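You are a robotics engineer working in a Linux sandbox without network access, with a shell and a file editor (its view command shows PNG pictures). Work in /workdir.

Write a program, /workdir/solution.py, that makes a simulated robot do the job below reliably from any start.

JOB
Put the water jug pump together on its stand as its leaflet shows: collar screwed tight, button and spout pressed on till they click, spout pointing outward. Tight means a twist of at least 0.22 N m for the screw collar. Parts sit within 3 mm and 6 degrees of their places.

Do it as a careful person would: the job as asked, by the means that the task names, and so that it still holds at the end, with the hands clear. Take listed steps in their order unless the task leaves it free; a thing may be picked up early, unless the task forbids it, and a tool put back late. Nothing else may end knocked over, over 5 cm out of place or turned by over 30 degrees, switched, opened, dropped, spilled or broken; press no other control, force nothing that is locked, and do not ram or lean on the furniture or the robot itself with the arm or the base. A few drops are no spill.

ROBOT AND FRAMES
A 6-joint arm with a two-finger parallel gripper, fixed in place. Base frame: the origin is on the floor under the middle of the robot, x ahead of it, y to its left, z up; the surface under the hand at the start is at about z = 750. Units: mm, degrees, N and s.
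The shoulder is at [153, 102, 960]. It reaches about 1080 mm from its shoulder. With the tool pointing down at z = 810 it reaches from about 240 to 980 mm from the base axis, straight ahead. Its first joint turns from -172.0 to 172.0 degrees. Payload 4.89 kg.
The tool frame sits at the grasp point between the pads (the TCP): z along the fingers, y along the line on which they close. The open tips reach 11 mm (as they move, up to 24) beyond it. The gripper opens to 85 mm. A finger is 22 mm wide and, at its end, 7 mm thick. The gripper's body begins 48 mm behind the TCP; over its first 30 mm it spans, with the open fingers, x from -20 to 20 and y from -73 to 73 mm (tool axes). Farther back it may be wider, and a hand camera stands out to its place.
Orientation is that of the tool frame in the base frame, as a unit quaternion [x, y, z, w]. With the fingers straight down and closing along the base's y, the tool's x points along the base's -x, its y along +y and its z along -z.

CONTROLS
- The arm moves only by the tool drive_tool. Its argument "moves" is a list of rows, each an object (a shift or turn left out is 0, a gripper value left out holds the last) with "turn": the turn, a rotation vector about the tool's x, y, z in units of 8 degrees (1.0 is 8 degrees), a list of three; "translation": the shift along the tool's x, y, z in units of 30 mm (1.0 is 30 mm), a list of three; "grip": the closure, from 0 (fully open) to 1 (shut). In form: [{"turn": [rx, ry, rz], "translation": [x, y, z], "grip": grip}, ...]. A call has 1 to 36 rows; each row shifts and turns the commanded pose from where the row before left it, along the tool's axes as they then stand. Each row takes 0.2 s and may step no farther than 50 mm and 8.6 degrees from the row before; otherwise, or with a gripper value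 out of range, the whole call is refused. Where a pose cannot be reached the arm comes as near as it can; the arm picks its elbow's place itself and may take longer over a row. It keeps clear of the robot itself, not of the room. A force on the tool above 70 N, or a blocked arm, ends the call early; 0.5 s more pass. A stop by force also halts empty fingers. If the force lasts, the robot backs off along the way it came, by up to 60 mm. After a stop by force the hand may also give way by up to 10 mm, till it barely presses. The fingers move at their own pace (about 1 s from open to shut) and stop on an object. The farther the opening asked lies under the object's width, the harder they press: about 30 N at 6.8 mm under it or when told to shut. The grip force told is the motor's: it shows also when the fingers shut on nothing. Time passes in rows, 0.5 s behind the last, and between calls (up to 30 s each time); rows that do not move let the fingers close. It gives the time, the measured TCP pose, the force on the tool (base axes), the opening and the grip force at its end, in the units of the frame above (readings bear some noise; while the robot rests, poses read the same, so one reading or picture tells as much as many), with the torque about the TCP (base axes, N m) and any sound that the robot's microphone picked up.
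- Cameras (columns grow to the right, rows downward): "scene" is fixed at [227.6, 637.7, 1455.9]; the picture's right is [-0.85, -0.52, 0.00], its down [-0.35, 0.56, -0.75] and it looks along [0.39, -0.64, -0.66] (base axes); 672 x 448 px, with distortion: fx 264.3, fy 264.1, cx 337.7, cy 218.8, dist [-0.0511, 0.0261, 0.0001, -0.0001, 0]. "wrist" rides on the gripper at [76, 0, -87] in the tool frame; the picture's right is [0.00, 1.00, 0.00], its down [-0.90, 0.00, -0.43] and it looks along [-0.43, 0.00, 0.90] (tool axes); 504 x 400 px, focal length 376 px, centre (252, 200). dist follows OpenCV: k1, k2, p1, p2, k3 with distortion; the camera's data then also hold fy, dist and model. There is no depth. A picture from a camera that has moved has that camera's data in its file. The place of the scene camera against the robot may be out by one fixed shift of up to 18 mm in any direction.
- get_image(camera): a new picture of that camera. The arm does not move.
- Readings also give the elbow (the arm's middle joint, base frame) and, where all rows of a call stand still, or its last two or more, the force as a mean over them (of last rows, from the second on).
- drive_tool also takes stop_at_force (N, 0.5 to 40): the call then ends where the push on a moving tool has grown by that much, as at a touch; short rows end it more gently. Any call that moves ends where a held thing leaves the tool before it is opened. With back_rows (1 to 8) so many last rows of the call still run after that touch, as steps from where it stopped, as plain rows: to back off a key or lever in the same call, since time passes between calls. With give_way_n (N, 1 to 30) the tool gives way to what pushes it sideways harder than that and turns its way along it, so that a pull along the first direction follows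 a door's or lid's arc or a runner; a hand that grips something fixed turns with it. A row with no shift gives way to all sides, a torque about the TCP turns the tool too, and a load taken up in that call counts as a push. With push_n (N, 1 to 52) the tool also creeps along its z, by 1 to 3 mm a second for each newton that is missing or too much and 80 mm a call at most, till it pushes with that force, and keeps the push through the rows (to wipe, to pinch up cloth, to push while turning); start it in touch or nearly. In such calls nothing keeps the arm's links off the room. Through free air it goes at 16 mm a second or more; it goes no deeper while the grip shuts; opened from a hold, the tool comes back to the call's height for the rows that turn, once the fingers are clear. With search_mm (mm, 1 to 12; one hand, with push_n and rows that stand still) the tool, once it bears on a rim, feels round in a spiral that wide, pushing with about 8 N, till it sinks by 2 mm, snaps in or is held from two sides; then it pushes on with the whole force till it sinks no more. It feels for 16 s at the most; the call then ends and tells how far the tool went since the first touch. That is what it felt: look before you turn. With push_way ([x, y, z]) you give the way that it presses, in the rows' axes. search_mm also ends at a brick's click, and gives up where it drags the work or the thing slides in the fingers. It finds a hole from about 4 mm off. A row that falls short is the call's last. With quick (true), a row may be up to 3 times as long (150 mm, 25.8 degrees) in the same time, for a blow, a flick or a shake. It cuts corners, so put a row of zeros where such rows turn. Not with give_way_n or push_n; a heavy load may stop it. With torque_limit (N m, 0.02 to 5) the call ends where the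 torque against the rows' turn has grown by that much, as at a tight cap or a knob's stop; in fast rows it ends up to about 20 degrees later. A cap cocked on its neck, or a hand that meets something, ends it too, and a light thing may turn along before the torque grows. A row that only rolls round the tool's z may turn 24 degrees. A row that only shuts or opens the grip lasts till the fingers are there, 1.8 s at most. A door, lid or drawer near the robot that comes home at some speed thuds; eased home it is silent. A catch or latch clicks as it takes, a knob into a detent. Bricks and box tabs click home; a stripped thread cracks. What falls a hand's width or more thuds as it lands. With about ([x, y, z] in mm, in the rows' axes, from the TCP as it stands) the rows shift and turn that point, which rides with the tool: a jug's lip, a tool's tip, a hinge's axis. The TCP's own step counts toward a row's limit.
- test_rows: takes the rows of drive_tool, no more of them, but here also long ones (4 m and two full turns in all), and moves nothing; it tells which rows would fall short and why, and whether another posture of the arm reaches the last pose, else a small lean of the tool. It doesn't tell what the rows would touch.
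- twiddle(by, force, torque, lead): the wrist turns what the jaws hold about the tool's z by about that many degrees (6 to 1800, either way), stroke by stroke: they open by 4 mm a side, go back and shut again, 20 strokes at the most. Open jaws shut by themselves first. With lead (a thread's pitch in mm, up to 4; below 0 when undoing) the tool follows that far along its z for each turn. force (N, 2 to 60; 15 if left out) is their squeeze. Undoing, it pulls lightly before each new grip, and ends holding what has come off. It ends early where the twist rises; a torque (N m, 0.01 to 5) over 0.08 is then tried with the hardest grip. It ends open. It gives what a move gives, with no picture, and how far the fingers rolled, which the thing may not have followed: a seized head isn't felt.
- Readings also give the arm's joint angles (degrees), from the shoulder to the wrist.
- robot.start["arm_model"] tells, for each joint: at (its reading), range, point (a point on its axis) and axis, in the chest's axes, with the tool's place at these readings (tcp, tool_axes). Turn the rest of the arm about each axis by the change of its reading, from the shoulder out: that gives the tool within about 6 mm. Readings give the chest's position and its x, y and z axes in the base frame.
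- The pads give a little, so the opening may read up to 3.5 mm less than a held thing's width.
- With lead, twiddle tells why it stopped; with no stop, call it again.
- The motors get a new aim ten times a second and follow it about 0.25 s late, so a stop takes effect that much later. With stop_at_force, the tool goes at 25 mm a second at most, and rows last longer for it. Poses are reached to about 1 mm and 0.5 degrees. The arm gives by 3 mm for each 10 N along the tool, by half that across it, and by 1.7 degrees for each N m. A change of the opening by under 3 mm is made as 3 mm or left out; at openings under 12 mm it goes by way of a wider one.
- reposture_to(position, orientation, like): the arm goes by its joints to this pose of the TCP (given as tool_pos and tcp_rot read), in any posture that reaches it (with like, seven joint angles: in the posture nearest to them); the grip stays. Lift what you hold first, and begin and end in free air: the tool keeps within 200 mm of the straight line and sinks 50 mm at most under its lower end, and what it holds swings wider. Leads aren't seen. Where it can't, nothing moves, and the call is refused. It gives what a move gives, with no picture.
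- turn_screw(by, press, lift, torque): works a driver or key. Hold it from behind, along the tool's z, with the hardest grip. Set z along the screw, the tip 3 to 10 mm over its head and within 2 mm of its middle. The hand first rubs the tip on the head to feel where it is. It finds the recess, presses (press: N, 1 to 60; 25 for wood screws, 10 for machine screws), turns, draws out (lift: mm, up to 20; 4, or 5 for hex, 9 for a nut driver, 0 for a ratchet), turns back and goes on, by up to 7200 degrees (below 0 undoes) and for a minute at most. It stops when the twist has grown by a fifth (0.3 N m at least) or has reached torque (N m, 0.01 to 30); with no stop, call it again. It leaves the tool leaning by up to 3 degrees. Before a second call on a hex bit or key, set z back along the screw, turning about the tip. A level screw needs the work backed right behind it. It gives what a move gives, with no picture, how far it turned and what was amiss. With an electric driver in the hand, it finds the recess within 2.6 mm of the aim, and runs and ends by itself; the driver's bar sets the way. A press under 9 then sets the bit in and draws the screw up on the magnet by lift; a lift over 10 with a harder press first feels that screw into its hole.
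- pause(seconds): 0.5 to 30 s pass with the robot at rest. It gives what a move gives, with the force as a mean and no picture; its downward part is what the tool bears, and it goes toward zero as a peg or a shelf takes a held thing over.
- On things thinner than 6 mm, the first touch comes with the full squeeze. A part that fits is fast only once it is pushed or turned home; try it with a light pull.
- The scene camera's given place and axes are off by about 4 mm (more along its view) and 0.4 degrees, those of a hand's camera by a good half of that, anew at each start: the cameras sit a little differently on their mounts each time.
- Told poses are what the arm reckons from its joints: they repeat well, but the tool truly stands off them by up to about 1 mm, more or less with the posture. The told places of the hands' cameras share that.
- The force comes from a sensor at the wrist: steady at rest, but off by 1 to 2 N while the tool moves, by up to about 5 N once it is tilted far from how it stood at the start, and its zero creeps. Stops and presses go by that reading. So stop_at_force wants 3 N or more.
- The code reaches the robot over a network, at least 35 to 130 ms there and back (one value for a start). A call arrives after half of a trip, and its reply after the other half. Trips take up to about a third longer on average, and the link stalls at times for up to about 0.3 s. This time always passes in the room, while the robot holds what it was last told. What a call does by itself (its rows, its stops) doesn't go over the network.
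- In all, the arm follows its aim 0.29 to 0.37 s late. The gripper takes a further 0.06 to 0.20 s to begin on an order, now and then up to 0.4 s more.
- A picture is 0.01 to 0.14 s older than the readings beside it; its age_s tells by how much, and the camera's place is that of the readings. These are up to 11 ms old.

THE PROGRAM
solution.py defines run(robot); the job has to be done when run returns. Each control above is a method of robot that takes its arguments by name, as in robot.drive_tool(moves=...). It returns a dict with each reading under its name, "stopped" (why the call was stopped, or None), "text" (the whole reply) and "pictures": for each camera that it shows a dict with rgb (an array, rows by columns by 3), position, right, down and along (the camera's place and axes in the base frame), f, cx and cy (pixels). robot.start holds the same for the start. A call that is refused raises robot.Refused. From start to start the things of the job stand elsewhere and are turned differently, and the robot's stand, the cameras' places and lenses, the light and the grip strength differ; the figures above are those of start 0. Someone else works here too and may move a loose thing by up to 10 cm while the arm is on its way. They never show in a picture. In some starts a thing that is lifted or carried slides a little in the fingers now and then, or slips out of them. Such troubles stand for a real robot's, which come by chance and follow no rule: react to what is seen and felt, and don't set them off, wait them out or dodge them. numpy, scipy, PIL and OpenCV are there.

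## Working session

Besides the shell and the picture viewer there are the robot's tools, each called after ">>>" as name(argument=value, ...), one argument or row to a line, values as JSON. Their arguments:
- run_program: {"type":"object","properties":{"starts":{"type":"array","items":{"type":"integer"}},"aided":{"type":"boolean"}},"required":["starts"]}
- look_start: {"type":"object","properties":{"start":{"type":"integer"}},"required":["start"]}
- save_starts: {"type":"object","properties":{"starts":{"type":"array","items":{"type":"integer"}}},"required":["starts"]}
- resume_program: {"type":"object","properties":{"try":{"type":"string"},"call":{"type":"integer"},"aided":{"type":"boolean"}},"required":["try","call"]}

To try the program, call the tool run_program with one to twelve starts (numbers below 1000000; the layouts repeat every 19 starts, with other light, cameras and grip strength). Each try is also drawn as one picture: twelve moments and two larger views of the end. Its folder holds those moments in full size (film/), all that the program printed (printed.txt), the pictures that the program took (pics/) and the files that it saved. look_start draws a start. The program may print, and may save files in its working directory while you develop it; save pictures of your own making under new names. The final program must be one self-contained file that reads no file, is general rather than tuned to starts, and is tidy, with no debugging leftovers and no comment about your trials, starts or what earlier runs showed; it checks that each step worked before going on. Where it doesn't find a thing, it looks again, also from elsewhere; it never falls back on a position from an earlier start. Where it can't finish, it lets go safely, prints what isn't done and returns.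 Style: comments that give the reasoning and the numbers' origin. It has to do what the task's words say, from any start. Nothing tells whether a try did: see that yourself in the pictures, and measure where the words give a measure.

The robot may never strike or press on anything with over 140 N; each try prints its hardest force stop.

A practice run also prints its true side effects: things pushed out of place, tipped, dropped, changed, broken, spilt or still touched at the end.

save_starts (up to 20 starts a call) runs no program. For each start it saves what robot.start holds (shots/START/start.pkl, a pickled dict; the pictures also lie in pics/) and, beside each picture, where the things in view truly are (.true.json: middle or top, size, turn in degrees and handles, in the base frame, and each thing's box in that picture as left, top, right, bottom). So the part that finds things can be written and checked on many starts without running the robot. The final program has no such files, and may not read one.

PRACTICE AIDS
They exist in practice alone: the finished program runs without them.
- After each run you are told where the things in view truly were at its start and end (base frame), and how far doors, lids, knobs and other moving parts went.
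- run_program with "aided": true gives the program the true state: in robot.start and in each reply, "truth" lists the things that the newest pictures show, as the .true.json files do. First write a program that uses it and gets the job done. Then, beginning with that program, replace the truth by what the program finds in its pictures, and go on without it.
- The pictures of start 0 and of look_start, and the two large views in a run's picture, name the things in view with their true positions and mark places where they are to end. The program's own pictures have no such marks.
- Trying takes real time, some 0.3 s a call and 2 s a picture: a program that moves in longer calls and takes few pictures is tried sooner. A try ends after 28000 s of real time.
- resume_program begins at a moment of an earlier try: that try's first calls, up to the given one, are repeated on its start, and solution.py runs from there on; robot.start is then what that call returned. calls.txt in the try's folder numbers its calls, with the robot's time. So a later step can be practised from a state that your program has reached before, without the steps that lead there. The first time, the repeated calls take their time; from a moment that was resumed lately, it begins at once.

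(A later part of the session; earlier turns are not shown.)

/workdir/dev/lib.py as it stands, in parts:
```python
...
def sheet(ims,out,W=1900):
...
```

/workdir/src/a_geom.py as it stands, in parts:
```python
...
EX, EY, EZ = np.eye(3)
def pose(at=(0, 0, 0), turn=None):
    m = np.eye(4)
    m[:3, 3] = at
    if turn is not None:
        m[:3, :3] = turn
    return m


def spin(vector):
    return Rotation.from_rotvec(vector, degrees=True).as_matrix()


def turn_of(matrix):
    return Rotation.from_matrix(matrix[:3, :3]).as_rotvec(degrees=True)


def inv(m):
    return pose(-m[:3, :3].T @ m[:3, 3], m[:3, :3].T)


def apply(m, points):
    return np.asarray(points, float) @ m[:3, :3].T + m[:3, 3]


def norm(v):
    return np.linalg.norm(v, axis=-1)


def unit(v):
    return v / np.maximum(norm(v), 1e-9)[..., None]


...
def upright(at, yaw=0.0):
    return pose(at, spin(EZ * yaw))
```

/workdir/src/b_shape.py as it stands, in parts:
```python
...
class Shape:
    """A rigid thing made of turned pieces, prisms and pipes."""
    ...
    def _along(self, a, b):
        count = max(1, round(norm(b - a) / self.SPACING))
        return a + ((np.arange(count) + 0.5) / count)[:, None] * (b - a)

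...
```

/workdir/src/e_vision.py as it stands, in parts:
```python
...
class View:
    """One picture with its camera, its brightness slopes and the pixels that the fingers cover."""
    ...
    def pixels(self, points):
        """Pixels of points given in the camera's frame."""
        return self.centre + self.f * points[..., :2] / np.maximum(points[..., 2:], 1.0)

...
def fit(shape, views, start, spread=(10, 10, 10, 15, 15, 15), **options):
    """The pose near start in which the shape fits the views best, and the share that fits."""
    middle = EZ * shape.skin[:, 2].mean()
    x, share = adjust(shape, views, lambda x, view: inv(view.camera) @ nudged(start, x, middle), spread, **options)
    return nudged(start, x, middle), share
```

>>> run_program(
  starts=[48,49,50,51,52,53,54,55,56],
  aided=true,
)

```text
start 48: the program ran to its end; ended at 49 s after 39 calls; force stops 0; side effects: none; picture: runs/023_start48/film.png
truly, at the start (base frame, mm): pump stand middle [552.0, 544.0, 790.0], turned -45.0 degrees; neck bung middle [317.0, 908.0, 758.0], turned 145.0 degrees; pump body middle [375.0, 605.0, 786.0], turned 135.0 degrees; riser tube middle [457.0, 942.0, 784.0], turned -26.0 degrees; pump spring middle [664.0, 476.0, 782.0], turned 125.0 degrees; pump bellows middle [554.0, 249.0, 782.0], turned 150.0 degrees; screw collar middle [659.0, 278.0, 768.0], turned 69.0 degrees; press button middle [749.0, 228.0, 767.0], turned 109.0 degrees; pump spout middle [792.0, 368.0, 808.0], turned -45.0 degrees; pump parts board middle [389.0, 693.0, 770.0], turned -45.0 degrees
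truly, at the end (base frame, mm): pump stand middle [552.0, 544.0, 790.0], turned -45.0 degrees; neck bung middle [317.0, 908.0, 758.0], turned 145.0 degrees; pump body middle [375.0, 605.0, 786.0], turned 135.0 degrees; riser tube middle [457.0, 942.0, 784.0], turned -26.0 degrees; pump spring middle [664.0, 476.0, 782.0], turned 125.0 degrees; pump bellows middle [554.0, 249.0, 782.0], turned 150.0 degrees; screw collar middle [659.0, 278.0, 768.0], turned 69.0 degrees; press button middle [749.0, 228.0, 767.0], turned 109.0 degrees; pump spout middle [792.0, 368.0, 808.0], turned -45.0 degrees; pump leaflet middle [704.0, 715.0, 883.0], turned -42.0 degrees; pump parts board middle [389.0, 693.0, 770.0], turned -45.0 degrees; spout board middle [728.0, 354.0, 764.0], turned -45.0 degrees
{'name': 'pump leaflet', 'centre': [704.0, 715.0, 883.0], 'size': [420.0, 193.0, 265.0], 'yaw': -42.0, 'tilt': 0, 'foot_top_z': [750.0, 1015.0]}

start 49: the program ran to its end; ended at 51 s after 39 calls; force stops 0; side effects: none; picture: runs/023_start49/film.png
truly, at the start (base frame, mm): pump stand middle [646.0, -25.0, 790.0], turned -97.0 degrees; neck bung middle [631.0, 379.0, 758.0], turned 140.0 degrees; pump body middle [474.0, 29.0, 778.0], turned -145.0 degrees; riser tube middle [546.0, 207.0, 792.0], turned 146.0 degrees; valve ring middle [778.0, 267.0, 757.0], turned -103.0 degrees; pump spring middle [660.0, 216.0, 790.0], turned -165.0 degrees; pump bellows middle [631.0, -203.0, 790.0], turned 160.0 degrees; screw collar middle [524.0, -194.0, 765.0], turned -55.0 degrees; press button middle [544.0, -465.0, 759.0], turned -152.0 degrees; pump spout middle [696.0, -297.0, 808.0], turned -92.0 degrees; pump parts board middle [606.0, 205.0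, 770.0], turned -89.0 degrees; pump leaflet middle [878.0, -22.0, 883.0], turned -90.0 degrees
truly, at the end (base frame, mm): pump stand middle [646.0, -25.0, 790.0], turned -97.0 degrees; pump body middle [474.0, 29.0, 778.0], turned -145.0 degrees; riser tube middle [546.0, 207.0, 792.0], turned 146.0 degrees; pump bellows middle [631.0, -203.0, 790.0], turned 160.0 degrees; screw collar middle [524.0, -194.0, 765.0], turned -55.0 degrees; press button middle [544.0, -465.0, 759.0], turned -152.0 degrees; pump spout middle [696.0, -297.0, 808.0], turned -92.0 degrees; pump leaflet middle [878.0, -22.0, 883.0], turned -90.0 degrees; pump parts board middle [606.0, 205.0, 770.0], turned -89.0 degrees; spout board middle [642.0, -261.0, 764.0], turned -92.0 degrees
{'name': 'pump leaflet', 'centre': [878.0, -22.0, 883.0], 'size': [420.0, 193.0, 265.0], 'yaw': -90.0, 'tilt': 0, 'foot_top_z': [750.0, 1015.0]}

start 50: the program ran to its end; ended at 51 s after 39 calls; force stops 0; side effects: none; picture: runs/023_start50/film.png
truly, at the start (base frame, mm): pump stand middle [625.0, -5.0, 790.0], turned -90.0 degrees; neck bung middle [626.0, 328.0, 763.0], turned 72.0 degrees; pump body middle [445.0, -102.0, 778.0], turned 133.0 degrees; riser tube middle [626.0, 400.0, 784.0], turned 10.0 degrees; valve ring middle [733.0, 40.0, 757.0], turned 3.0 degrees; pump spring middle [474.0, 49.0, 782.0], turned 61.0 degrees; pump bellows middle [612.0, -166.0, 790.0], turned 102.0 degrees; screw collar middle [448.0, -233.0, 760.0], turned -1.0 degrees; press button middle [530.0, -346.0, 767.0], turned 128.0 degrees; pump spout middle [679.0, -291.0, 808.0], turned -91.0 degrees; spout board middle [624.0, -255.0, 764.0], turned -91.0 degrees
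truly, at the end (base frame, mm): pump stand middle [625.0, -5.0, 790.0], turned -90.0 degrees; neck bung middle [626.0, 328.0, 763.0], turned 72.0 degrees; pump body middle [445.0, -102.0, 778.0], turned 133.0 degrees; riser tube middle [626.0, 400.0, 784.0], turned 10.0 degrees; valve ring middle [733.0, 40.0, 757.0], turned 3.0 degrees; pump spring middle [474.0, 49.0, 782.0], turned 61.0 degrees; pump bellows middle [612.0, -166.0, 790.0], turned 102.0 degrees; screw collar middle [448.0, -233.0, 760.0], turned -1.0 degrees; press button middle [530.0, -346.0, 767.0], turned 128.0 degrees; pump leaflet middle [870.0, -10.0, 883.0], turned -88.0 degrees; pump parts board middle [615.0, 215.0, 770.0], turned -90.0 degrees; spout board middle [624.0, -255.0, 764.0], turned -91.0 degrees
{'name': 'pump leaflet', 'centre': [870.0, -10.0, 883.0], 'size': [420.0, 193.0, 265.0], 'yaw': -88.0, 'tilt': 0, 'foot_top_z': [750.0, 1015.0]}

start 51: the program ran to its end; ended at 49 s after 39 calls; force stops 0; side effects: none; picture: runs/023_start51/film.png
truly, at the start (base frame, mm): pump stand middle [613.0, 83.0, 790.0], turned -84.0 degrees; neck bung middle [499.0, 400.0, 764.0], turned 93.0 degrees; pump body middle [557.0, 257.0, 786.0], turned -6.0 degrees; riser tube middle [577.0, 493.0, 784.0], turned -96.0 degrees; valve ring middle [404.0, 232.0, 757.0], turned -40.0 degrees; pump spring middle [715.0, 496.0, 782.0], turned -104.0 degrees; pump bellows middle [632.0, -324.0, 782.0], turned 56.0 degrees; screw collar middle [585.0, -73.0, 768.0], turned -164.0 degrees; press button middle [479.0, -193.0, 759.0], turned -89.0 degrees; pump spout middle [670.0, -199.0, 808.0], turned -90.0 degrees; pump parts board middle [604.0, 307.0, 770.0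], turned -91.0 degrees
truly, at the end (base frame, mm): pump stand middle [613.0, 83.0, 790.0], turned -84.0 degrees; neck bung middle [499.0, 400.0, 764.0], turned 93.0 degrees; pump body middle [557.0, 257.0, 786.0], turned -6.0 degrees; riser tube middle [577.0, 493.0, 784.0], turned -96.0 degrees; valve ring middle [404.0, 232.0, 757.0], turned -40.0 degrees; pump spring middle [715.0, 496.0, 782.0], turned -104.0 degrees; pump bellows middle [632.0, -324.0, 782.0], turned 56.0 degrees; screw collar middle [585.0, -73.0, 768.0], turned -164.0 degrees; press button middle [479.0, -193.0, 759.0], turned -89.0 degrees; pump leaflet middle [866.0, 104.0, 883.0], turned -93.0 degrees; pump parts board middle [604.0, 307.0, 770.0], turned -91.0 degrees; spout board middle [615.0, -165.0, 764.0], turned -90.0 degrees
{'name': 'pump leaflet', 'centre': [866.0, 104.0, 883.0], 'size': [420.0, 193.0, 265.0], 'yaw': -93.0, 'tilt': 0, 'foot_top_z': [750.0, 1015.0]}

start 52: the program ran to its end; ended at 52 s after 39 calls; force stops 0; side effects: none; picture: runs/023_start52/film.png
truly, at the start (base frame, mm): pump stand middle [652.0, 84.0, 790.0], turned -96.0 degrees; neck bung middle [683.0, 526.0, 758.0], turned 90.0 degrees; pump body middle [568.0, 265.0, 786.0], turned 96.0 degrees; riser tube middle [438.0, 277.0, 784.0], turned 75.0 degrees; valve ring middle [780.0, 329.0, 757.0], turned 76.0 degrees; pump spring middle [497.0, 162.0, 782.0], turned -57.0 degrees; pump bellows middle [531.0, -226.0, 790.0], turned -80.0 degrees; screw collar middle [419.0, -186.0, 760.0], turned 152.0 degrees; press button middle [458.0, -87.0, 759.0], turned -167.0 degrees; pump spout middle [670.0, -199.0, 808.0], turned -90.0 degrees; pump parts board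 middle [615.0, 315.0, 770.0], turned -90.0 degrees
truly, at the end (base frame, mm): pump stand middle [652.0, 84.0, 790.0], turned -96.0 degrees; neck bung middle [683.0, 526.0, 758.0], turned 90.0 degrees; pump body middle [568.0, 265.0, 786.0], turned 96.0 degrees; riser tube middle [438.0, 277.0, 784.0], turned 75.0 degrees; valve ring middle [780.0, 329.0, 757.0], turned 76.0 degrees; pump spring middle [497.0, 162.0, 782.0], turned -57.0 degrees; pump bellows middle [531.0, -226.0, 790.0], turned -80.0 degrees; screw collar middle [419.0, -186.0, 760.0], turned 152.0 degrees; press button middle [458.0, -87.0, 759.0], turned -167.0 degrees; pump spout middle [670.0, -199.0, 808.0], turned -90.0 degrees; pump leaflet middle [876.0, 87.0, 883.0], turned -91.0 degrees; pump parts board middle [615.0, 315.0, 770.0], turned -90.0 degrees; spout board middle [615.0, -165.0, 764.0], turned -90.0 degrees
{'name': 'pump leaflet', 'centre': [876.0, 87.0, 883.0], 'size': [420.0, 193.0, 265.0], 'yaw': -91.0, 'tilt': 0, 'foot_top_z': [750.0, 1015.0]}

start 53: the program ran to its end; ended at 50 s after 39 calls; force stops 0; side effects: none; picture: runs/023_start53/film.png
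truly, at the start (base frame, mm): pump stand middle [702.0, 122.0, 790.0], turned -98.0 degrees; neck bung middle [811.0, 492.0, 758.0], turned 49.0 degrees; pump body middle [531.0, 311.0, 781.0], turned 145.0 degrees; riser tube middle [733.0, 563.0, 784.0], turned 142.0 degrees; valve ring middle [629.0, 540.0, 757.0], turned -17.0 degrees; pump spring middle [664.0, 404.0, 790.0], turned 47.0 degrees; pump bellows middle [617.0, -60.0, 790.0], turned 36.0 degrees; screw collar middle [842.0, -134.0, 760.0], turned -91.0 degrees; press button middle [621.0, -170.0, 767.0], turned 85.0 degrees; pump spout middle [698.0, -133.0, 808.0], turned -90.0 degrees; spout board middle [644.0, -99.0, 764.0], turned -90.0 degrees
truly, at the end (base frame, mm): pump stand middle [702.0, 122.0, 790.0], turned -98.0 degrees; neck bung middle [811.0, 492.0, 758.0], turned 49.0 degrees; pump body middle [531.0, 311.0, 781.0], turned 145.0 degrees; riser tube middle [733.0, 563.0, 784.0], turned 142.0 degrees; valve ring middle [629.0, 540.0, 757.0], turned -17.0 degrees; pump spring middle [664.0, 404.0, 790.0], turned 47.0 degrees; pump bellows middle [617.0, -60.0, 790.0], turned 36.0 degrees; screw collar middle [842.0, -134.0, 760.0], turned -91.0 degrees; press button middle [621.0, -170.0, 767.0], turned 85.0 degrees; pump spout middle [698.0, -133.0, 808.0], turned -90.0 degrees; pump leaflet middle [923.0, 151.0, 883.0], turned -90.0 degrees; spout board middle [644.0, -99.0, 764.0], turned -90.0 degrees; pump parts board middle [665.0, 365.0, 770.0], turned -90.0 degrees
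{'name': 'pump leaflet', 'centre': [923.0, 151.0, 883.0], 'size': [420.0, 193.0, 265.0], 'yaw': -90.0, 'tilt': 0, 'foot_top_z': [750.0, 1015.0]}

start 54: the program ran to its end; ended at 50 s after 39 calls; force stops 0; side effects: none; picture: runs/023_start54/film.png
truly, at the start (base frame, mm): pump stand middle [629.0, -81.0, 790.0], turned -92.0 degrees; neck bung middle [461.0, 75.0, 758.0], turned 88.0 degrees; pump body middle [469.0, -49.0, 778.0], turned 23.0 degrees; riser tube middle [702.0, 50.0, 792.0], turned -141.0 degrees; valve ring middle [613.0, 333.0, 757.0], turned -54.0 degrees; pump spring middle [712.0, 228.0, 790.0], turned 136.0 degrees; pump bellows middle [673.0, -506.0, 782.0], turned -142.0 degrees; screw collar middle [491.0, -224.0, 764.0], turned -129.0 degrees; press button middle [693.0, -256.0, 767.0], turned 69.0 degrees; pump spout middle [670.0, -349.0, 808.0], turned -90.0 degrees; spout board middle [615.0, -315.0, 764.0], turned -90.0 degrees; pump leaflet middle [848.0, -69.0, 883.0], turned -92.0 degrees; pump parts board middle [624.0, 142.0, 770.0], turned -86.0 degrees
truly, at the end (base frame, mm): pump stand middle [629.0, -81.0, 790.0], turned -92.0 degrees; neck bung middle [461.0, 75.0, 758.0], turned 88.0 degrees; pump body middle [469.0, -49.0, 778.0], turned 23.0 degrees; riser tube middle [702.0, 50.0, 792.0], turned -141.0 degrees; valve ring middle [613.0, 333.0, 757.0], turned -54.0 degrees; pump spring middle [712.0, 228.0, 790.0], turned 136.0 degrees; pump bellows middle [673.0, -506.0, 782.0], turned -142.0 degrees; screw collar middle [491.0, -224.0, 764.0], turned -129.0 degrees; press button middle [693.0, -256.0, 767.0], turned 69.0 degrees; pump spout middle [670.0, -349.0, 808.0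], turned -90.0 degrees; pump leaflet middle [848.0, -69.0, 883.0], turned -92.0 degrees; pump parts board middle [624.0, 142.0, 770.0], turned -86.0 degrees; spout board middle [615.0, -315.0, 764.0], turned -90.0 degrees
{'name': 'pump leaflet', 'centre': [848.0, -69.0, 883.0], 'size': [420.0, 193.0, 265.0], 'yaw': -92.0, 'tilt': 0, 'foot_top_z': [750.0, 1015.0]}

start 55: the program ran to its end; ended at 50 s after 39 calls; force stops 0; side effects: none; picture: runs/023_start55/film.png
truly, at the start (base frame, mm): pump stand middle [725.0, -5.0, 790.0], turned -90.0 degrees; neck bung middle [757.0, 180.0, 766.0], turned 14.0 degrees; pump body middle [602.0, 318.0, 783.0], turned -139.0 degrees; riser tube middle [788.0, 291.0, 792.0], turned -143.0 degrees; valve ring middle [737.0, 343.0, 757.0], turned 35.0 degrees; pump spring middle [565.0, 151.0, 782.0], turned 68.0 degrees; pump bellows middle [676.0, -358.0, 790.0], turned 2.0 degrees; screw collar middle [665.0, -178.0, 765.0], turned -21.0 degrees; press button middle [555.0, -334.0, 759.0], turned 145.0 degrees; pump spout middle [783.0, -325.0, 808.0], turned -90.0 degrees; spout board middle [727.0, -291.0, 764.0], turned -90.0 degrees
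truly, at the end (base frame, mm): pump stand middle [725.0, -5.0, 790.0], turned -90.0 degrees; neck bung middle [757.0, 180.0, 766.0], turned 14.0 degrees; pump body middle [602.0, 318.0, 783.0], turned -139.0 degrees; riser tube middle [788.0, 291.0, 792.0], turned -143.0 degrees; valve ring middle [737.0, 343.0, 757.0], turned 35.0 degrees; pump spring middle [565.0, 151.0, 782.0], turned 68.0 degrees; pump bellows middle [676.0, -358.0, 790.0], turned 2.0 degrees; screw collar middle [665.0, -178.0, 765.0], turned -21.0 degrees; press button middle [555.0, -334.0, 759.0], turned 145.0 degrees; pump spout middle [783.0, -325.0, 808.0], turned -90.0 degrees; pump leaflet middle [965.0, -22.0, 883.0], turned -91.0 degrees; pump parts board middle [715.0, 215.0, 770.0], turned -90.0 degrees; spout board middle [727.0, -291.0, 764.0], turned -90.0 degrees
{'name': 'pump leaflet', 'centre': [965.0, -22.0, 883.0], 'size': [420.0, 193.0, 265.0], 'yaw': -91.0, 'tilt': 0, 'foot_top_z': [750.0, 1015.0]}

start 56: the program ran to its end; ended at 48 s after 39 calls; force stops 0; side effects: none; picture: runs/023_start56/film.png
truly, at the start (base frame, mm): pump stand middle [606.0, 75.0, 790.0], turned -92.0 degrees; neck bung middle [741.0, 452.0, 758.0], turned 156.0 degrees; pump body middle [669.0, 328.0, 786.0], turned -5.0 degrees; riser tube middle [366.0, 260.0, 784.0], turned 101.0 degrees; valve ring middle [525.0, 223.0, 761.0], turned 98.0 degrees; pump spring middle [728.0, 147.0, 782.0], turned 75.0 degrees; pump bellows middle [757.0, -66.0, 782.0], turned 107.0 degrees; screw collar middle [607.0, -211.0, 768.0], turned -65.0 degrees; press button middle [468.0, -330.0, 759.0], turned 38.0 degrees; pump spout middle [670.0, -199.0, 808.0],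 turned -90.0 degrees; spout board middle [615.0, -165.0, 764.0], turned -90.0 degrees
truly, at the end (base frame, mm): pump stand middle [606.0, 75.0, 790.0], turned -92.0 degrees; neck bung middle [741.0, 452.0, 758.0], turned 156.0 degrees; pump body middle [669.0, 328.0, 786.0], turned -5.0 degrees; riser tube middle [366.0, 260.0, 784.0], turned 101.0 degrees; valve ring middle [525.0, 223.0, 761.0], turned 98.0 degrees; pump spring middle [728.0, 147.0, 782.0], turned 75.0 degrees; pump bellows middle [757.0, -66.0, 782.0], turned 107.0 degrees; screw collar middle [607.0, -211.0, 768.0], turned -65.0 degrees; press button middle [468.0, -330.0, 759.0], turned 38.0 degrees; pump leaflet middle [867.0, 73.0, 883.0], turned -89.0 degrees; pump parts board middle [629.0, 309.0, 770.0], turned -87.0 degrees; spout board middle [615.0, -165.0, 764.0], turned -90.0 degrees
{'name': 'pump leaflet', 'centre': [867.0, 73.0, 883.0], 'size': [420.0, 193.0, 265.0], 'yaw': -89.0, 'tilt': 0, 'foot_top_z': [750.0, 1015.0]}
```

```bash
cd /workdir; cat > dev/data.py <<'E'
exec(open('/workdir/dev/lib.py').read())
def load(k):
    d=glob.glob('/workdir/runs/02[23]_start%d'%(38+k))[0]
    L=pickle.load(open(d+'/log.pkl','rb')); truth={}
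    for e in L[::-1]:
        for t in e[3]: truth.setdefault(t['name'],t)
    return L,truth
E
cat > /tmp/a.py <<'E'
exec(open('/workdir/dev/data.py').read())
ims=[]
for k in (0,1,4,7,10,13):
    L,tr=load(k)
    for e in L[:5]: ims.append(cv2.resize(e[1]['rgb'][::-1,::-1,::-1],None,fx=.7,fy=.7,interpolation=cv2.INTER_AREA))
sheet(ims,'pics/log.png',1800)
E
python /tmp/a.py
```

```text
(no output)
```

View /workdir/pics/log.png

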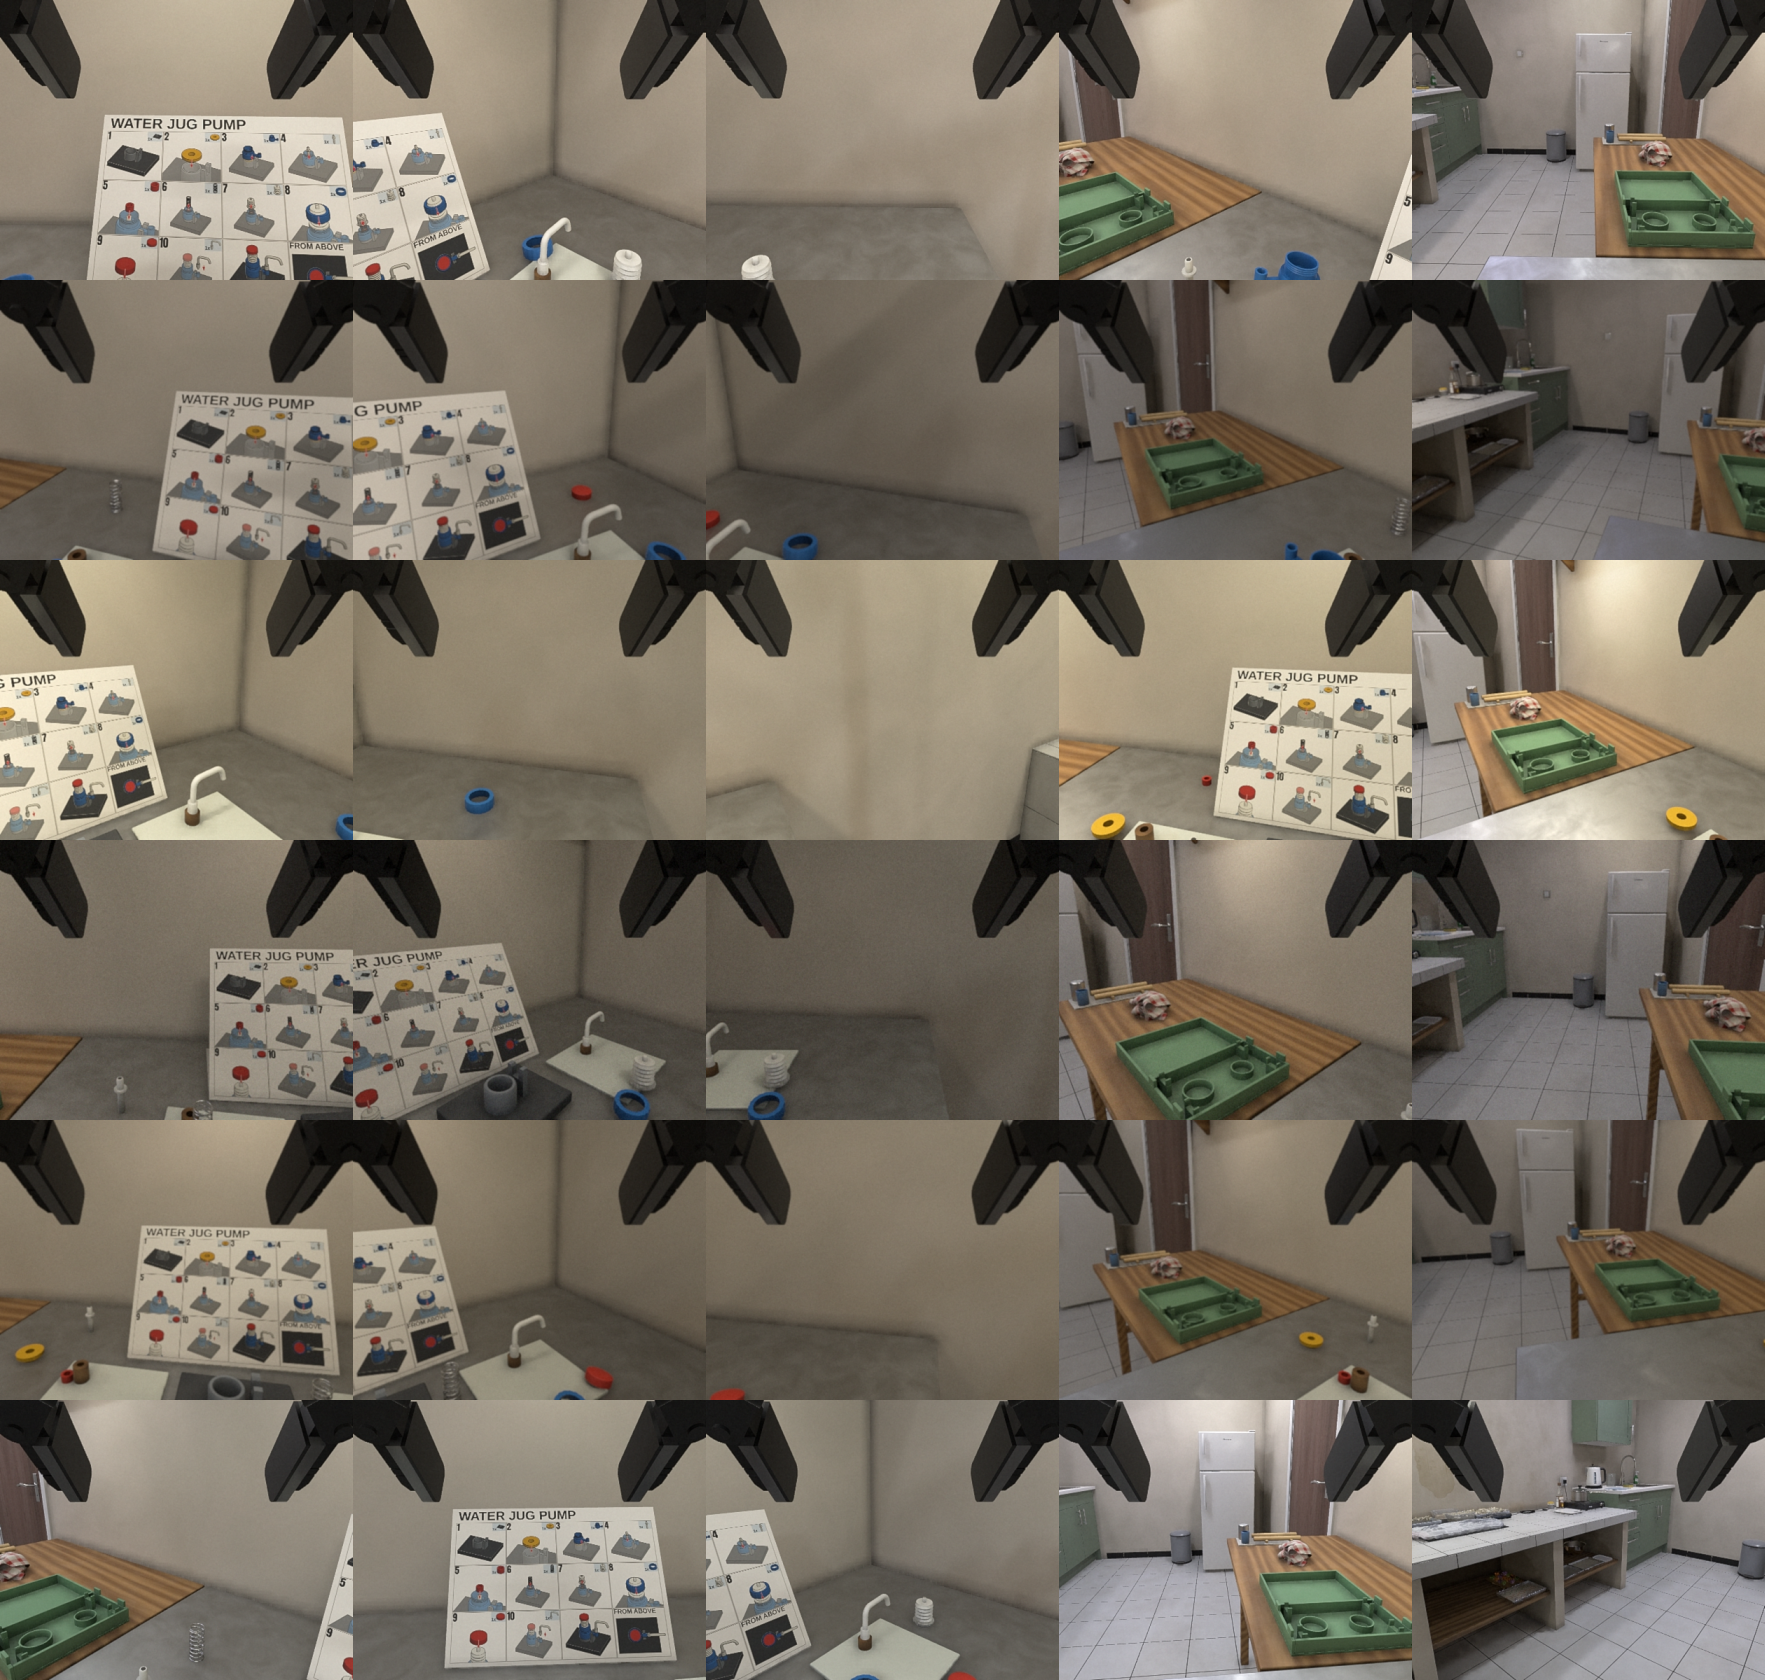

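```bash
cd /workdir; cat > /tmp/a.py <<'E'
exec(open('/workdir/dev/data.py').read())
ims=[]
for k,i in ((13,1),(0,0),(10,0),(4,3)):
    L,tr=load(k); v=View(L[i][1]); t=tr['pump leaflet']
    F=upright((*t['centre'][:2],750),t['yaw']+90)
    s,y=np.meshgrid(np.arange(350,-20,-.5),np.arange(230,-230,-.5),indexing='ij')
    P=apply(inv(v.camera)@F,np.stack([-96.5+s*np.sin(np.radians(36)),y,s*np.cos(np.radians(36))],-1))
    im=cv2.remap(v.rgb[...,::-1].copy(),v.pixels(P).astype(np.float32),None,cv2.INTER_CUBIC)
    for a in range(0,351,50): cv2.putText(im,str(a),(0,(350-a)*2),0,.4,(0,0,255)); cv2.line(im,(20,(350-a)*2),(36,(350-a)*2),(0,0,255))
    for a in range(-200,201,50): cv2.putText(im,str(a),((230-a)*2,10),0,.4,(0,0,255)); cv2.line(im,((230-a)*2,10),((230-a)*2,30),(0,0,255))
    ims.append(im)
sheet(ims,'pics/log.png',1900)
E
python /tmp/a.py
```

```text
(no output)
```

View /workdir/pics/log.png

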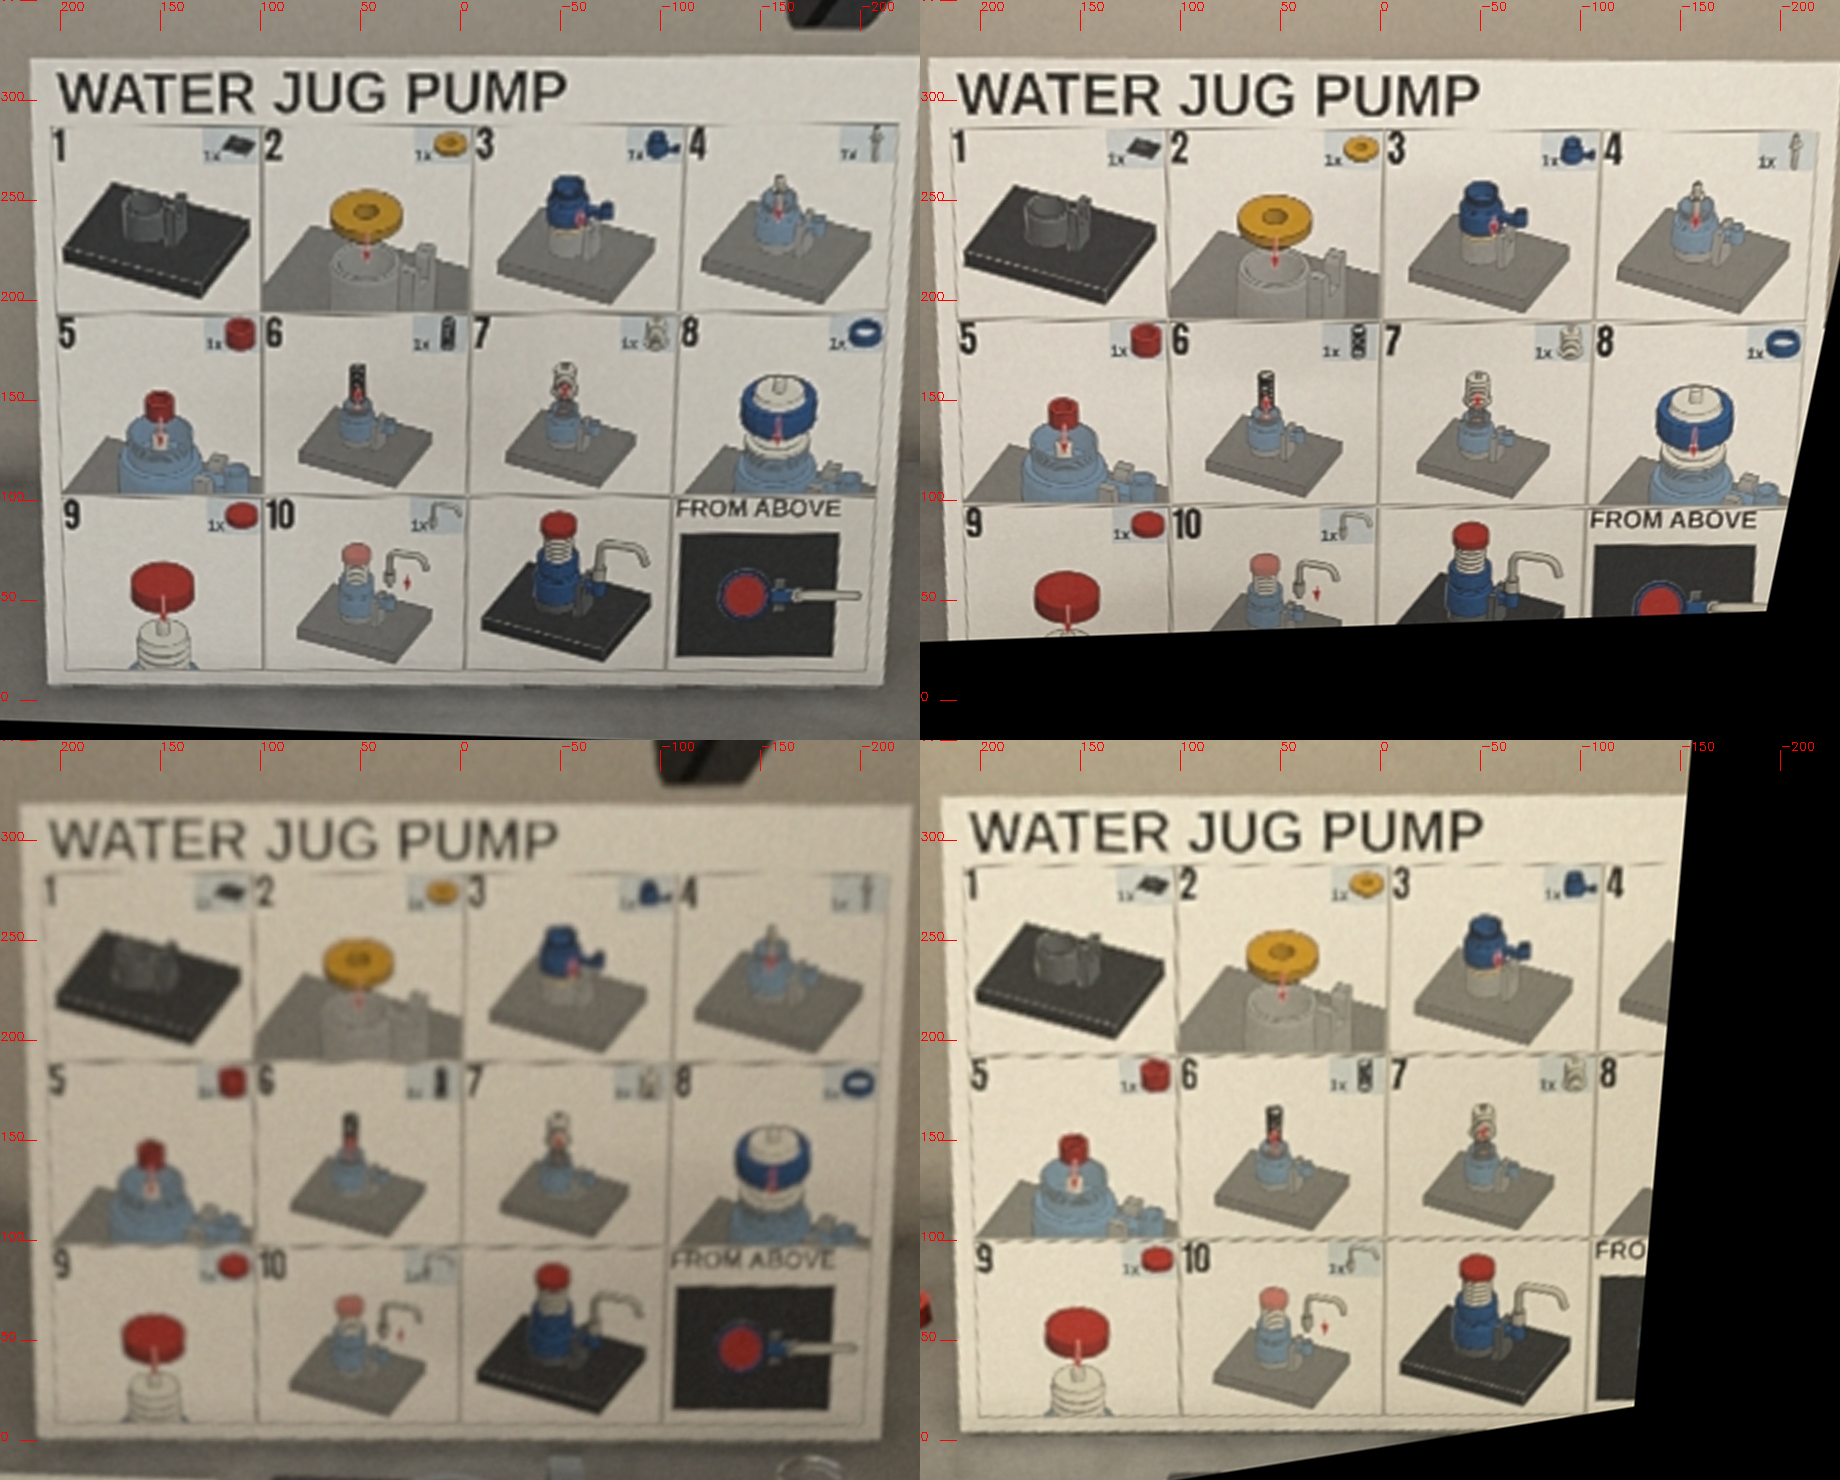

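```bash
cd /workdir; cat > /tmp/a.py <<'E'
exec(open('/workdir/dev/data.py').read())
def rect(y0,y1,s0,s1,sh):
    c=np.array([(0,y0,s0),(0,y1,s0),(0,y1,s1),(0,y0,s1)],float)
    for a,b in zip(c,np.roll(c,-1,0)):
        p=sh._along(a,b); sh.creases=np.r_[sh.creases,np.c_[p,0*p+unit(b-a)]]; sh.skin=np.r_[sh.skin,p]
    return sh
sh=rect(-210,210,0,297,Shape())
ims=[]
for k in range(19):
    L,tr=load(k); t=tr['pump leaflet']; F=upright((*t['centre'][:2],750),t['yaw']+90)
    V=[View(e[1]) for e in L[:15]]
    T0=F@pose((-96,0,0),spin(EY*27))
    T,s=fit(sh,V,T0,spread=(5,5,3,2,5,2),reaches=(14,10,6,4,3,2))
    D=inv(F)@T; print(k,D[:3,3],turn_of(D),apply(D,(0,0,297)),round(s,2))
    if k in (13,):
        v=V[1]
        s,y=np.meshgrid(np.arange(320,-20,-.5),np.arange(230,-230,-.5),indexing='ij')
        P=apply(inv(v.camera)@T,np.stack([0*s,y,s],-1))
        im=cv2.remap(v.rgb[...,::-1].copy(),v.pixels(P).astype(np.float32),None,cv2.INTER_CUBIC)
        for a in range(0,321,20): cv2.putText(im,str(a),(0,(320-a)*2),0,.4,(0,0,255)); cv2.line(im,(20,(320-a)*2),(36,(320-a)*2),(0,0,255))
        for a in range(-200,201,20): cv2.putText(im,str(a),((230-a)*2,10),0,.35,(0,0,255)); cv2.line(im,((230-a)*2,10),((230-a)*2,30),(0,0,255))
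        ims.append(im)
    if k in (0,6,12):
        for i in (10,14): ims.append(cv2.resize(V[i].rgb[::-1,::-1,::-1],None,fx=.9,fy=.9))
sheet(ims,'pics/log.png',1900)
E
python /tmp/a.py
```

```text
0 [-98.25   2.99   8.68] [ 0.14 30.04  0.04] [ 50.41   2.34 265.79] 0.6
1 [-97.2   -2.7    2.66] [-0.57 29.39 -0.22] [ 48.53  -0.14 261.43] 0.55
2 [-98.85   0.05   6.95] [ 0.08 29.6  -0.6 ] [ 47.85  -1.12 265.19] 0.67
3 [-96.95  -0.13   4.53] [-0.1  28.54  0.21] [ 44.93   0.64 265.44] 0.83
4 [-95.94  -0.65   5.92] [-0.19 28.57  0.01] [ 46.1    0.33 266.75] 0.8
5 [-100.16   -2.24    8.81] [ 0.06 30.63  0.6 ] [ 51.14  -1.72 264.38] 0.64
6 [-96.52   0.79   6.64] [ 0.04 28.53 -0.23] [ 45.35   0.3  267.56] 0.78
7 [-96.24   1.43   4.71] [-0.05 28.42  0.17] [ 45.11   1.88 265.91] 0.61
8 [-97.16  -1.51   2.63] [ 0.02 27.85 -0.15] [ 41.57  -1.79 265.24] 0.77
9 [-94.07   0.53   9.04] [-0.23 28.19 -0.  ] [ 46.26   1.69 270.79] 0.75
10 [-99.5    1.2    3.62] [-0.03 29.37 -0.19] [ 46.18   1.11 262.44] 0.73
11 [-98.81  -0.93   6.54] [ 0.3  30.    0.56] [ 49.71  -1.66 263.74] 0.67
12 [-98.36  -1.64   5.16] [-0.04 28.67  0.21] [ 44.15  -1.17 265.73] 0.75
13 [-95.15  -0.63   2.98] [-0.24 27.04 -0.58] [ 39.89  -0.11 267.51] 0.48
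14 [-96.05  -2.4    4.74] [ 0.28 28.61 -0.15] [ 46.17  -3.96 265.47] 0.54
15 [-98.35   0.05   6.53] [-0.19 29.19  0.22] [ 46.52   1.27 265.8 ] 0.8
16 [-97.62   0.42   6.55] [-0.06 29.5  -0.01] [ 48.62   0.69 265.05] 0.75
17 [-95.94  -0.07   1.1 ] [-0.04 27.89  0.07] [ 42.98   0.21 263.6 ] 0.62
18 [-99.13  -1.25   2.36] [-0.17 29.45  0.03] [ 46.9   -0.35 260.98] 0.59
```

View /workdir/pics/log.png

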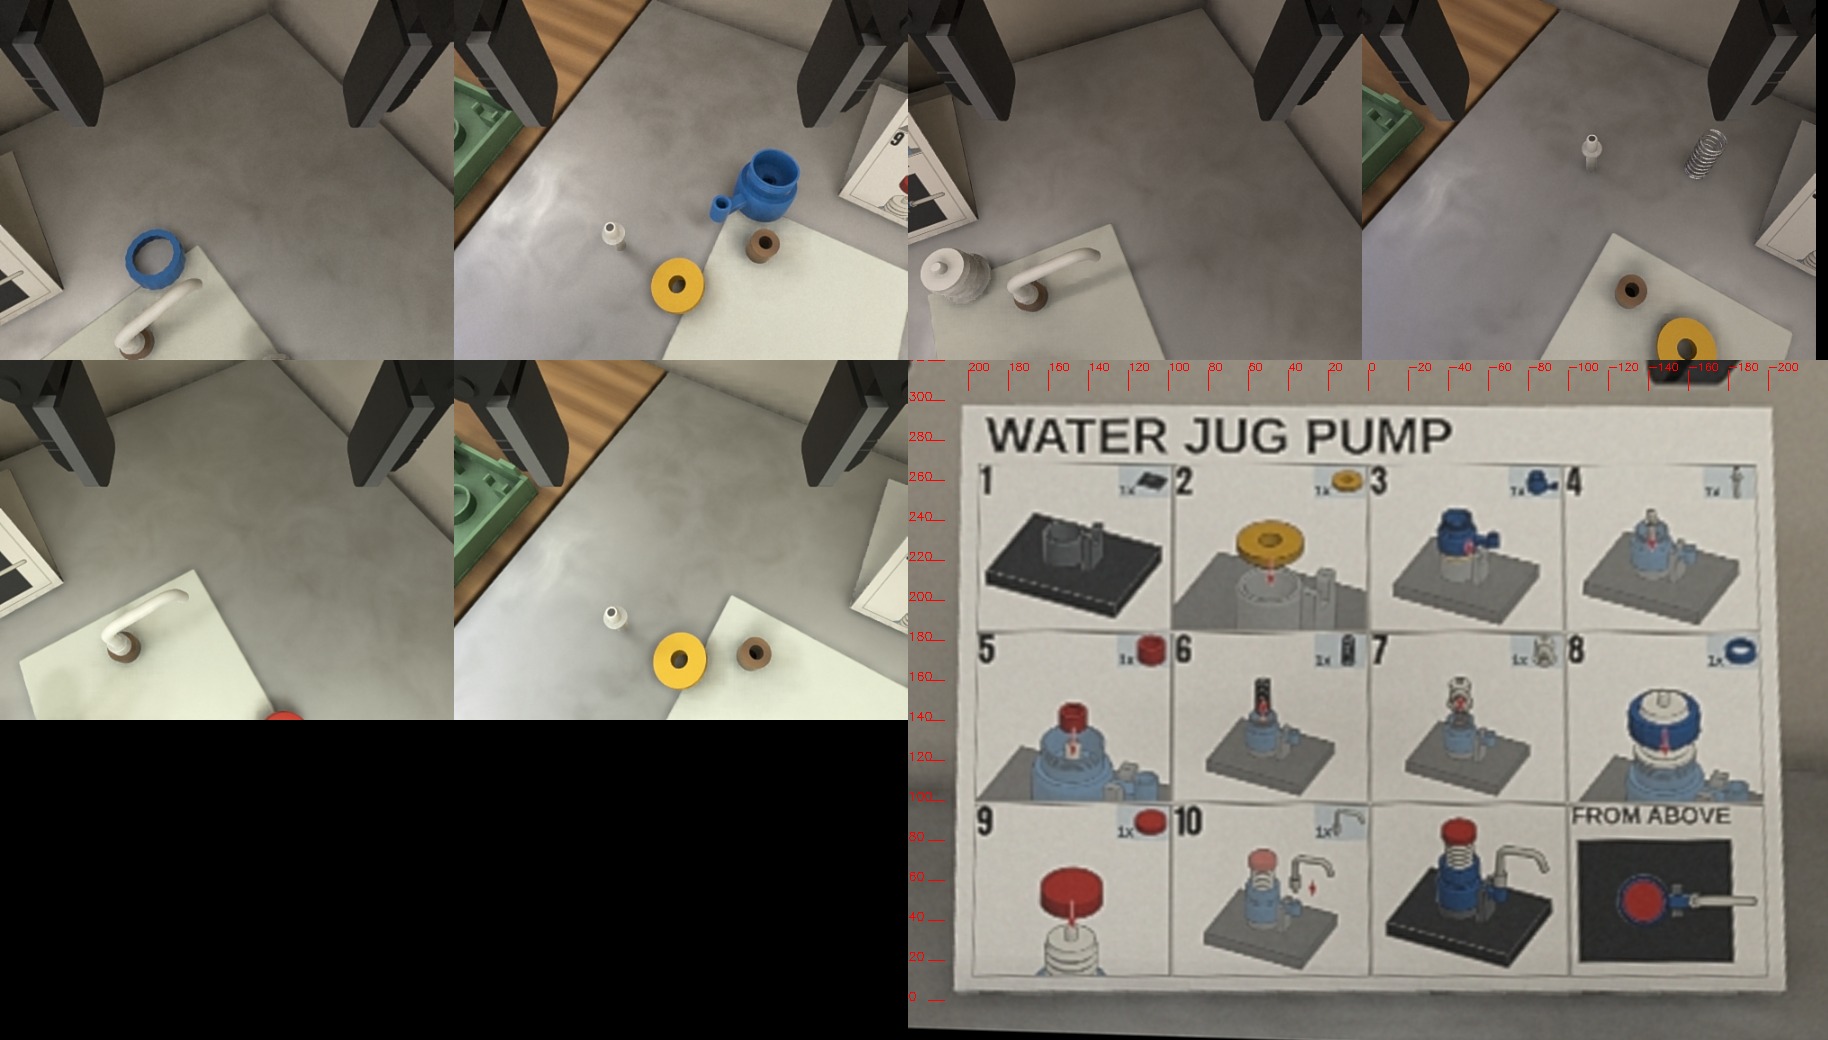

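```bash
cd /workdir; cat > /tmp/a.py <<'E'
exec(open('/workdir/dev/data.py').read())
C={}
for k in range(19):
    L,tr=load(k)
    V=[View(e[1]) for e in L[5:15]]
    for n,off in (('neck bung',(17,0,8)),('pump body',(-21,-27,3)),('screw collar',(26,0,10)),('press button',(0,0,9)),('valve ring',(9,0,7)),('pump bellows',(12,0,22)),('spout board',(0,0,-6)),('pump stand',(-60,50,-17))):
        t=tr.get(n)
        if not t or t['tilt']>3: continue
        p=apply(upright(t['centre'],t['yaw']),off); cs=[]
        for v in V:
            uv=v.pixels(apply(inv(v.camera),p))
            if 20<uv[0]<480 and 20<uv[1]<240: cs.append(v.rgb[int(uv[1]+.5),int(uv[0]+.5)])
        if cs: C.setdefault(n,[]).append(np.median(cs,0))
for n,c in C.items(): print(n,' '.join('%d,%d,%d'%tuple(x) for x in c))
# holders
ims=[]
for k in (0,5,8,12,16):
    L,tr=load(k); V=[View(e[1]) for e in L[5:15]]
    for n,z in (('pump parts board',790),('spout board',778)):
        t=tr[n]; F=upright((*t['centre'][:2],z),t['yaw']+90)
        v=min(V,key=lambda v:norm(v.pixels(apply(inv(v.camera)@F,(55,0,0)))-[252,180]))
        x,y=np.meshgrid(np.arange(110,0,-1/3),np.arange(110,-40,-1/3),indexing='ij')
        im=cv2.remap(v.rgb[...,::-1].copy(),v.pixels(apply(inv(v.camera)@F,np.stack([x,y,0*x],-1))).astype(np.float32),None,cv2.INTER_CUBIC)
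        for a in range(0,110,20): cv2.putText(im,str(a),(0,(110-a)*3),0,.4,(0,0,255)); cv2.line(im,(20,(110-a)*3),(36,(110-a)*3),(0,0,255))
        for a in range(-20,110,20): cv2.putText(im,str(a),((110-a)*3,10),0,.35,(0,0,255)); cv2.line(im,((110-a)*3,10),((110-a)*3,30),(0,0,255))
        ims.append(im)
sheet(ims,'pics/log.png',1900)
E
python /tmp/a.py
```

```text
press button 219,80,66 166,56,43 200,70,57 199,71,53 155,52,42 149,56,44 174,65,55 207,72,57 148,53,40 207,76,60 155,57,47 159,60,50 163,63,54 160,61,49 170,53,43 195,64,46
valve ring 183,147,134 128,73,68 144,75,65 173,94,79 112,63,57 154,71,62 133,76,70 156,136,132 95,63,49 148,52,41 193,106,93 116,43,40 121,106,101 160,69,64 150,66,58 164,81,75
pump bellows 218,210,195 143,137,127 178,174,158 225,213,195 213,205,184 151,151,142 176,166,155 172,166,150 213,213,202 160,153,136 171,168,148 242,242,221 172,170,161 159,157,145 189,191,184 168,177,164 166,150,138
spout board 211,205,186 148,146,132 168,164,148 187,178,154 199,195,168 150,153,141 152,146,132 135,133,119 187,190,174 223,209,186 145,141,123 147,148,124 225,226,203 163,167,154 164,166,151 172,173,164 165,178,161 171,158,140 182,176,153
pump stand 79,78,76 54,52,51 68,67,63 75,71,66 91,89,82 49,50,48 73,71,70 58,57,55 68,69,68 101,95,91 60,57,54 67,67,61 95,96,90 70,70,72 70,73,71 76,79,80 63,69,67 73,67,60 82,78,72
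neck bung 158,118,34 185,141,42 227,176,52 155,121,36 192,142,43 166,126,36 205,165,54 161,119,31 175,137,38 179,139,44 186,148,45 172,143,45 205,147,39 215,164,43
pump body 28,61,97 48,83,122 16,40,70 39,71,113 28,61,98 69,108,161 29,52,77 52,84,119 54,90,130 44,76,117 27,52,84 41,79,122 38,69,106
screw collar 59,112,165 56,100,140 50,86,127 49,89,134 56,111,168 96,121,146 50,93,143 53,92,138 87,107,131
```

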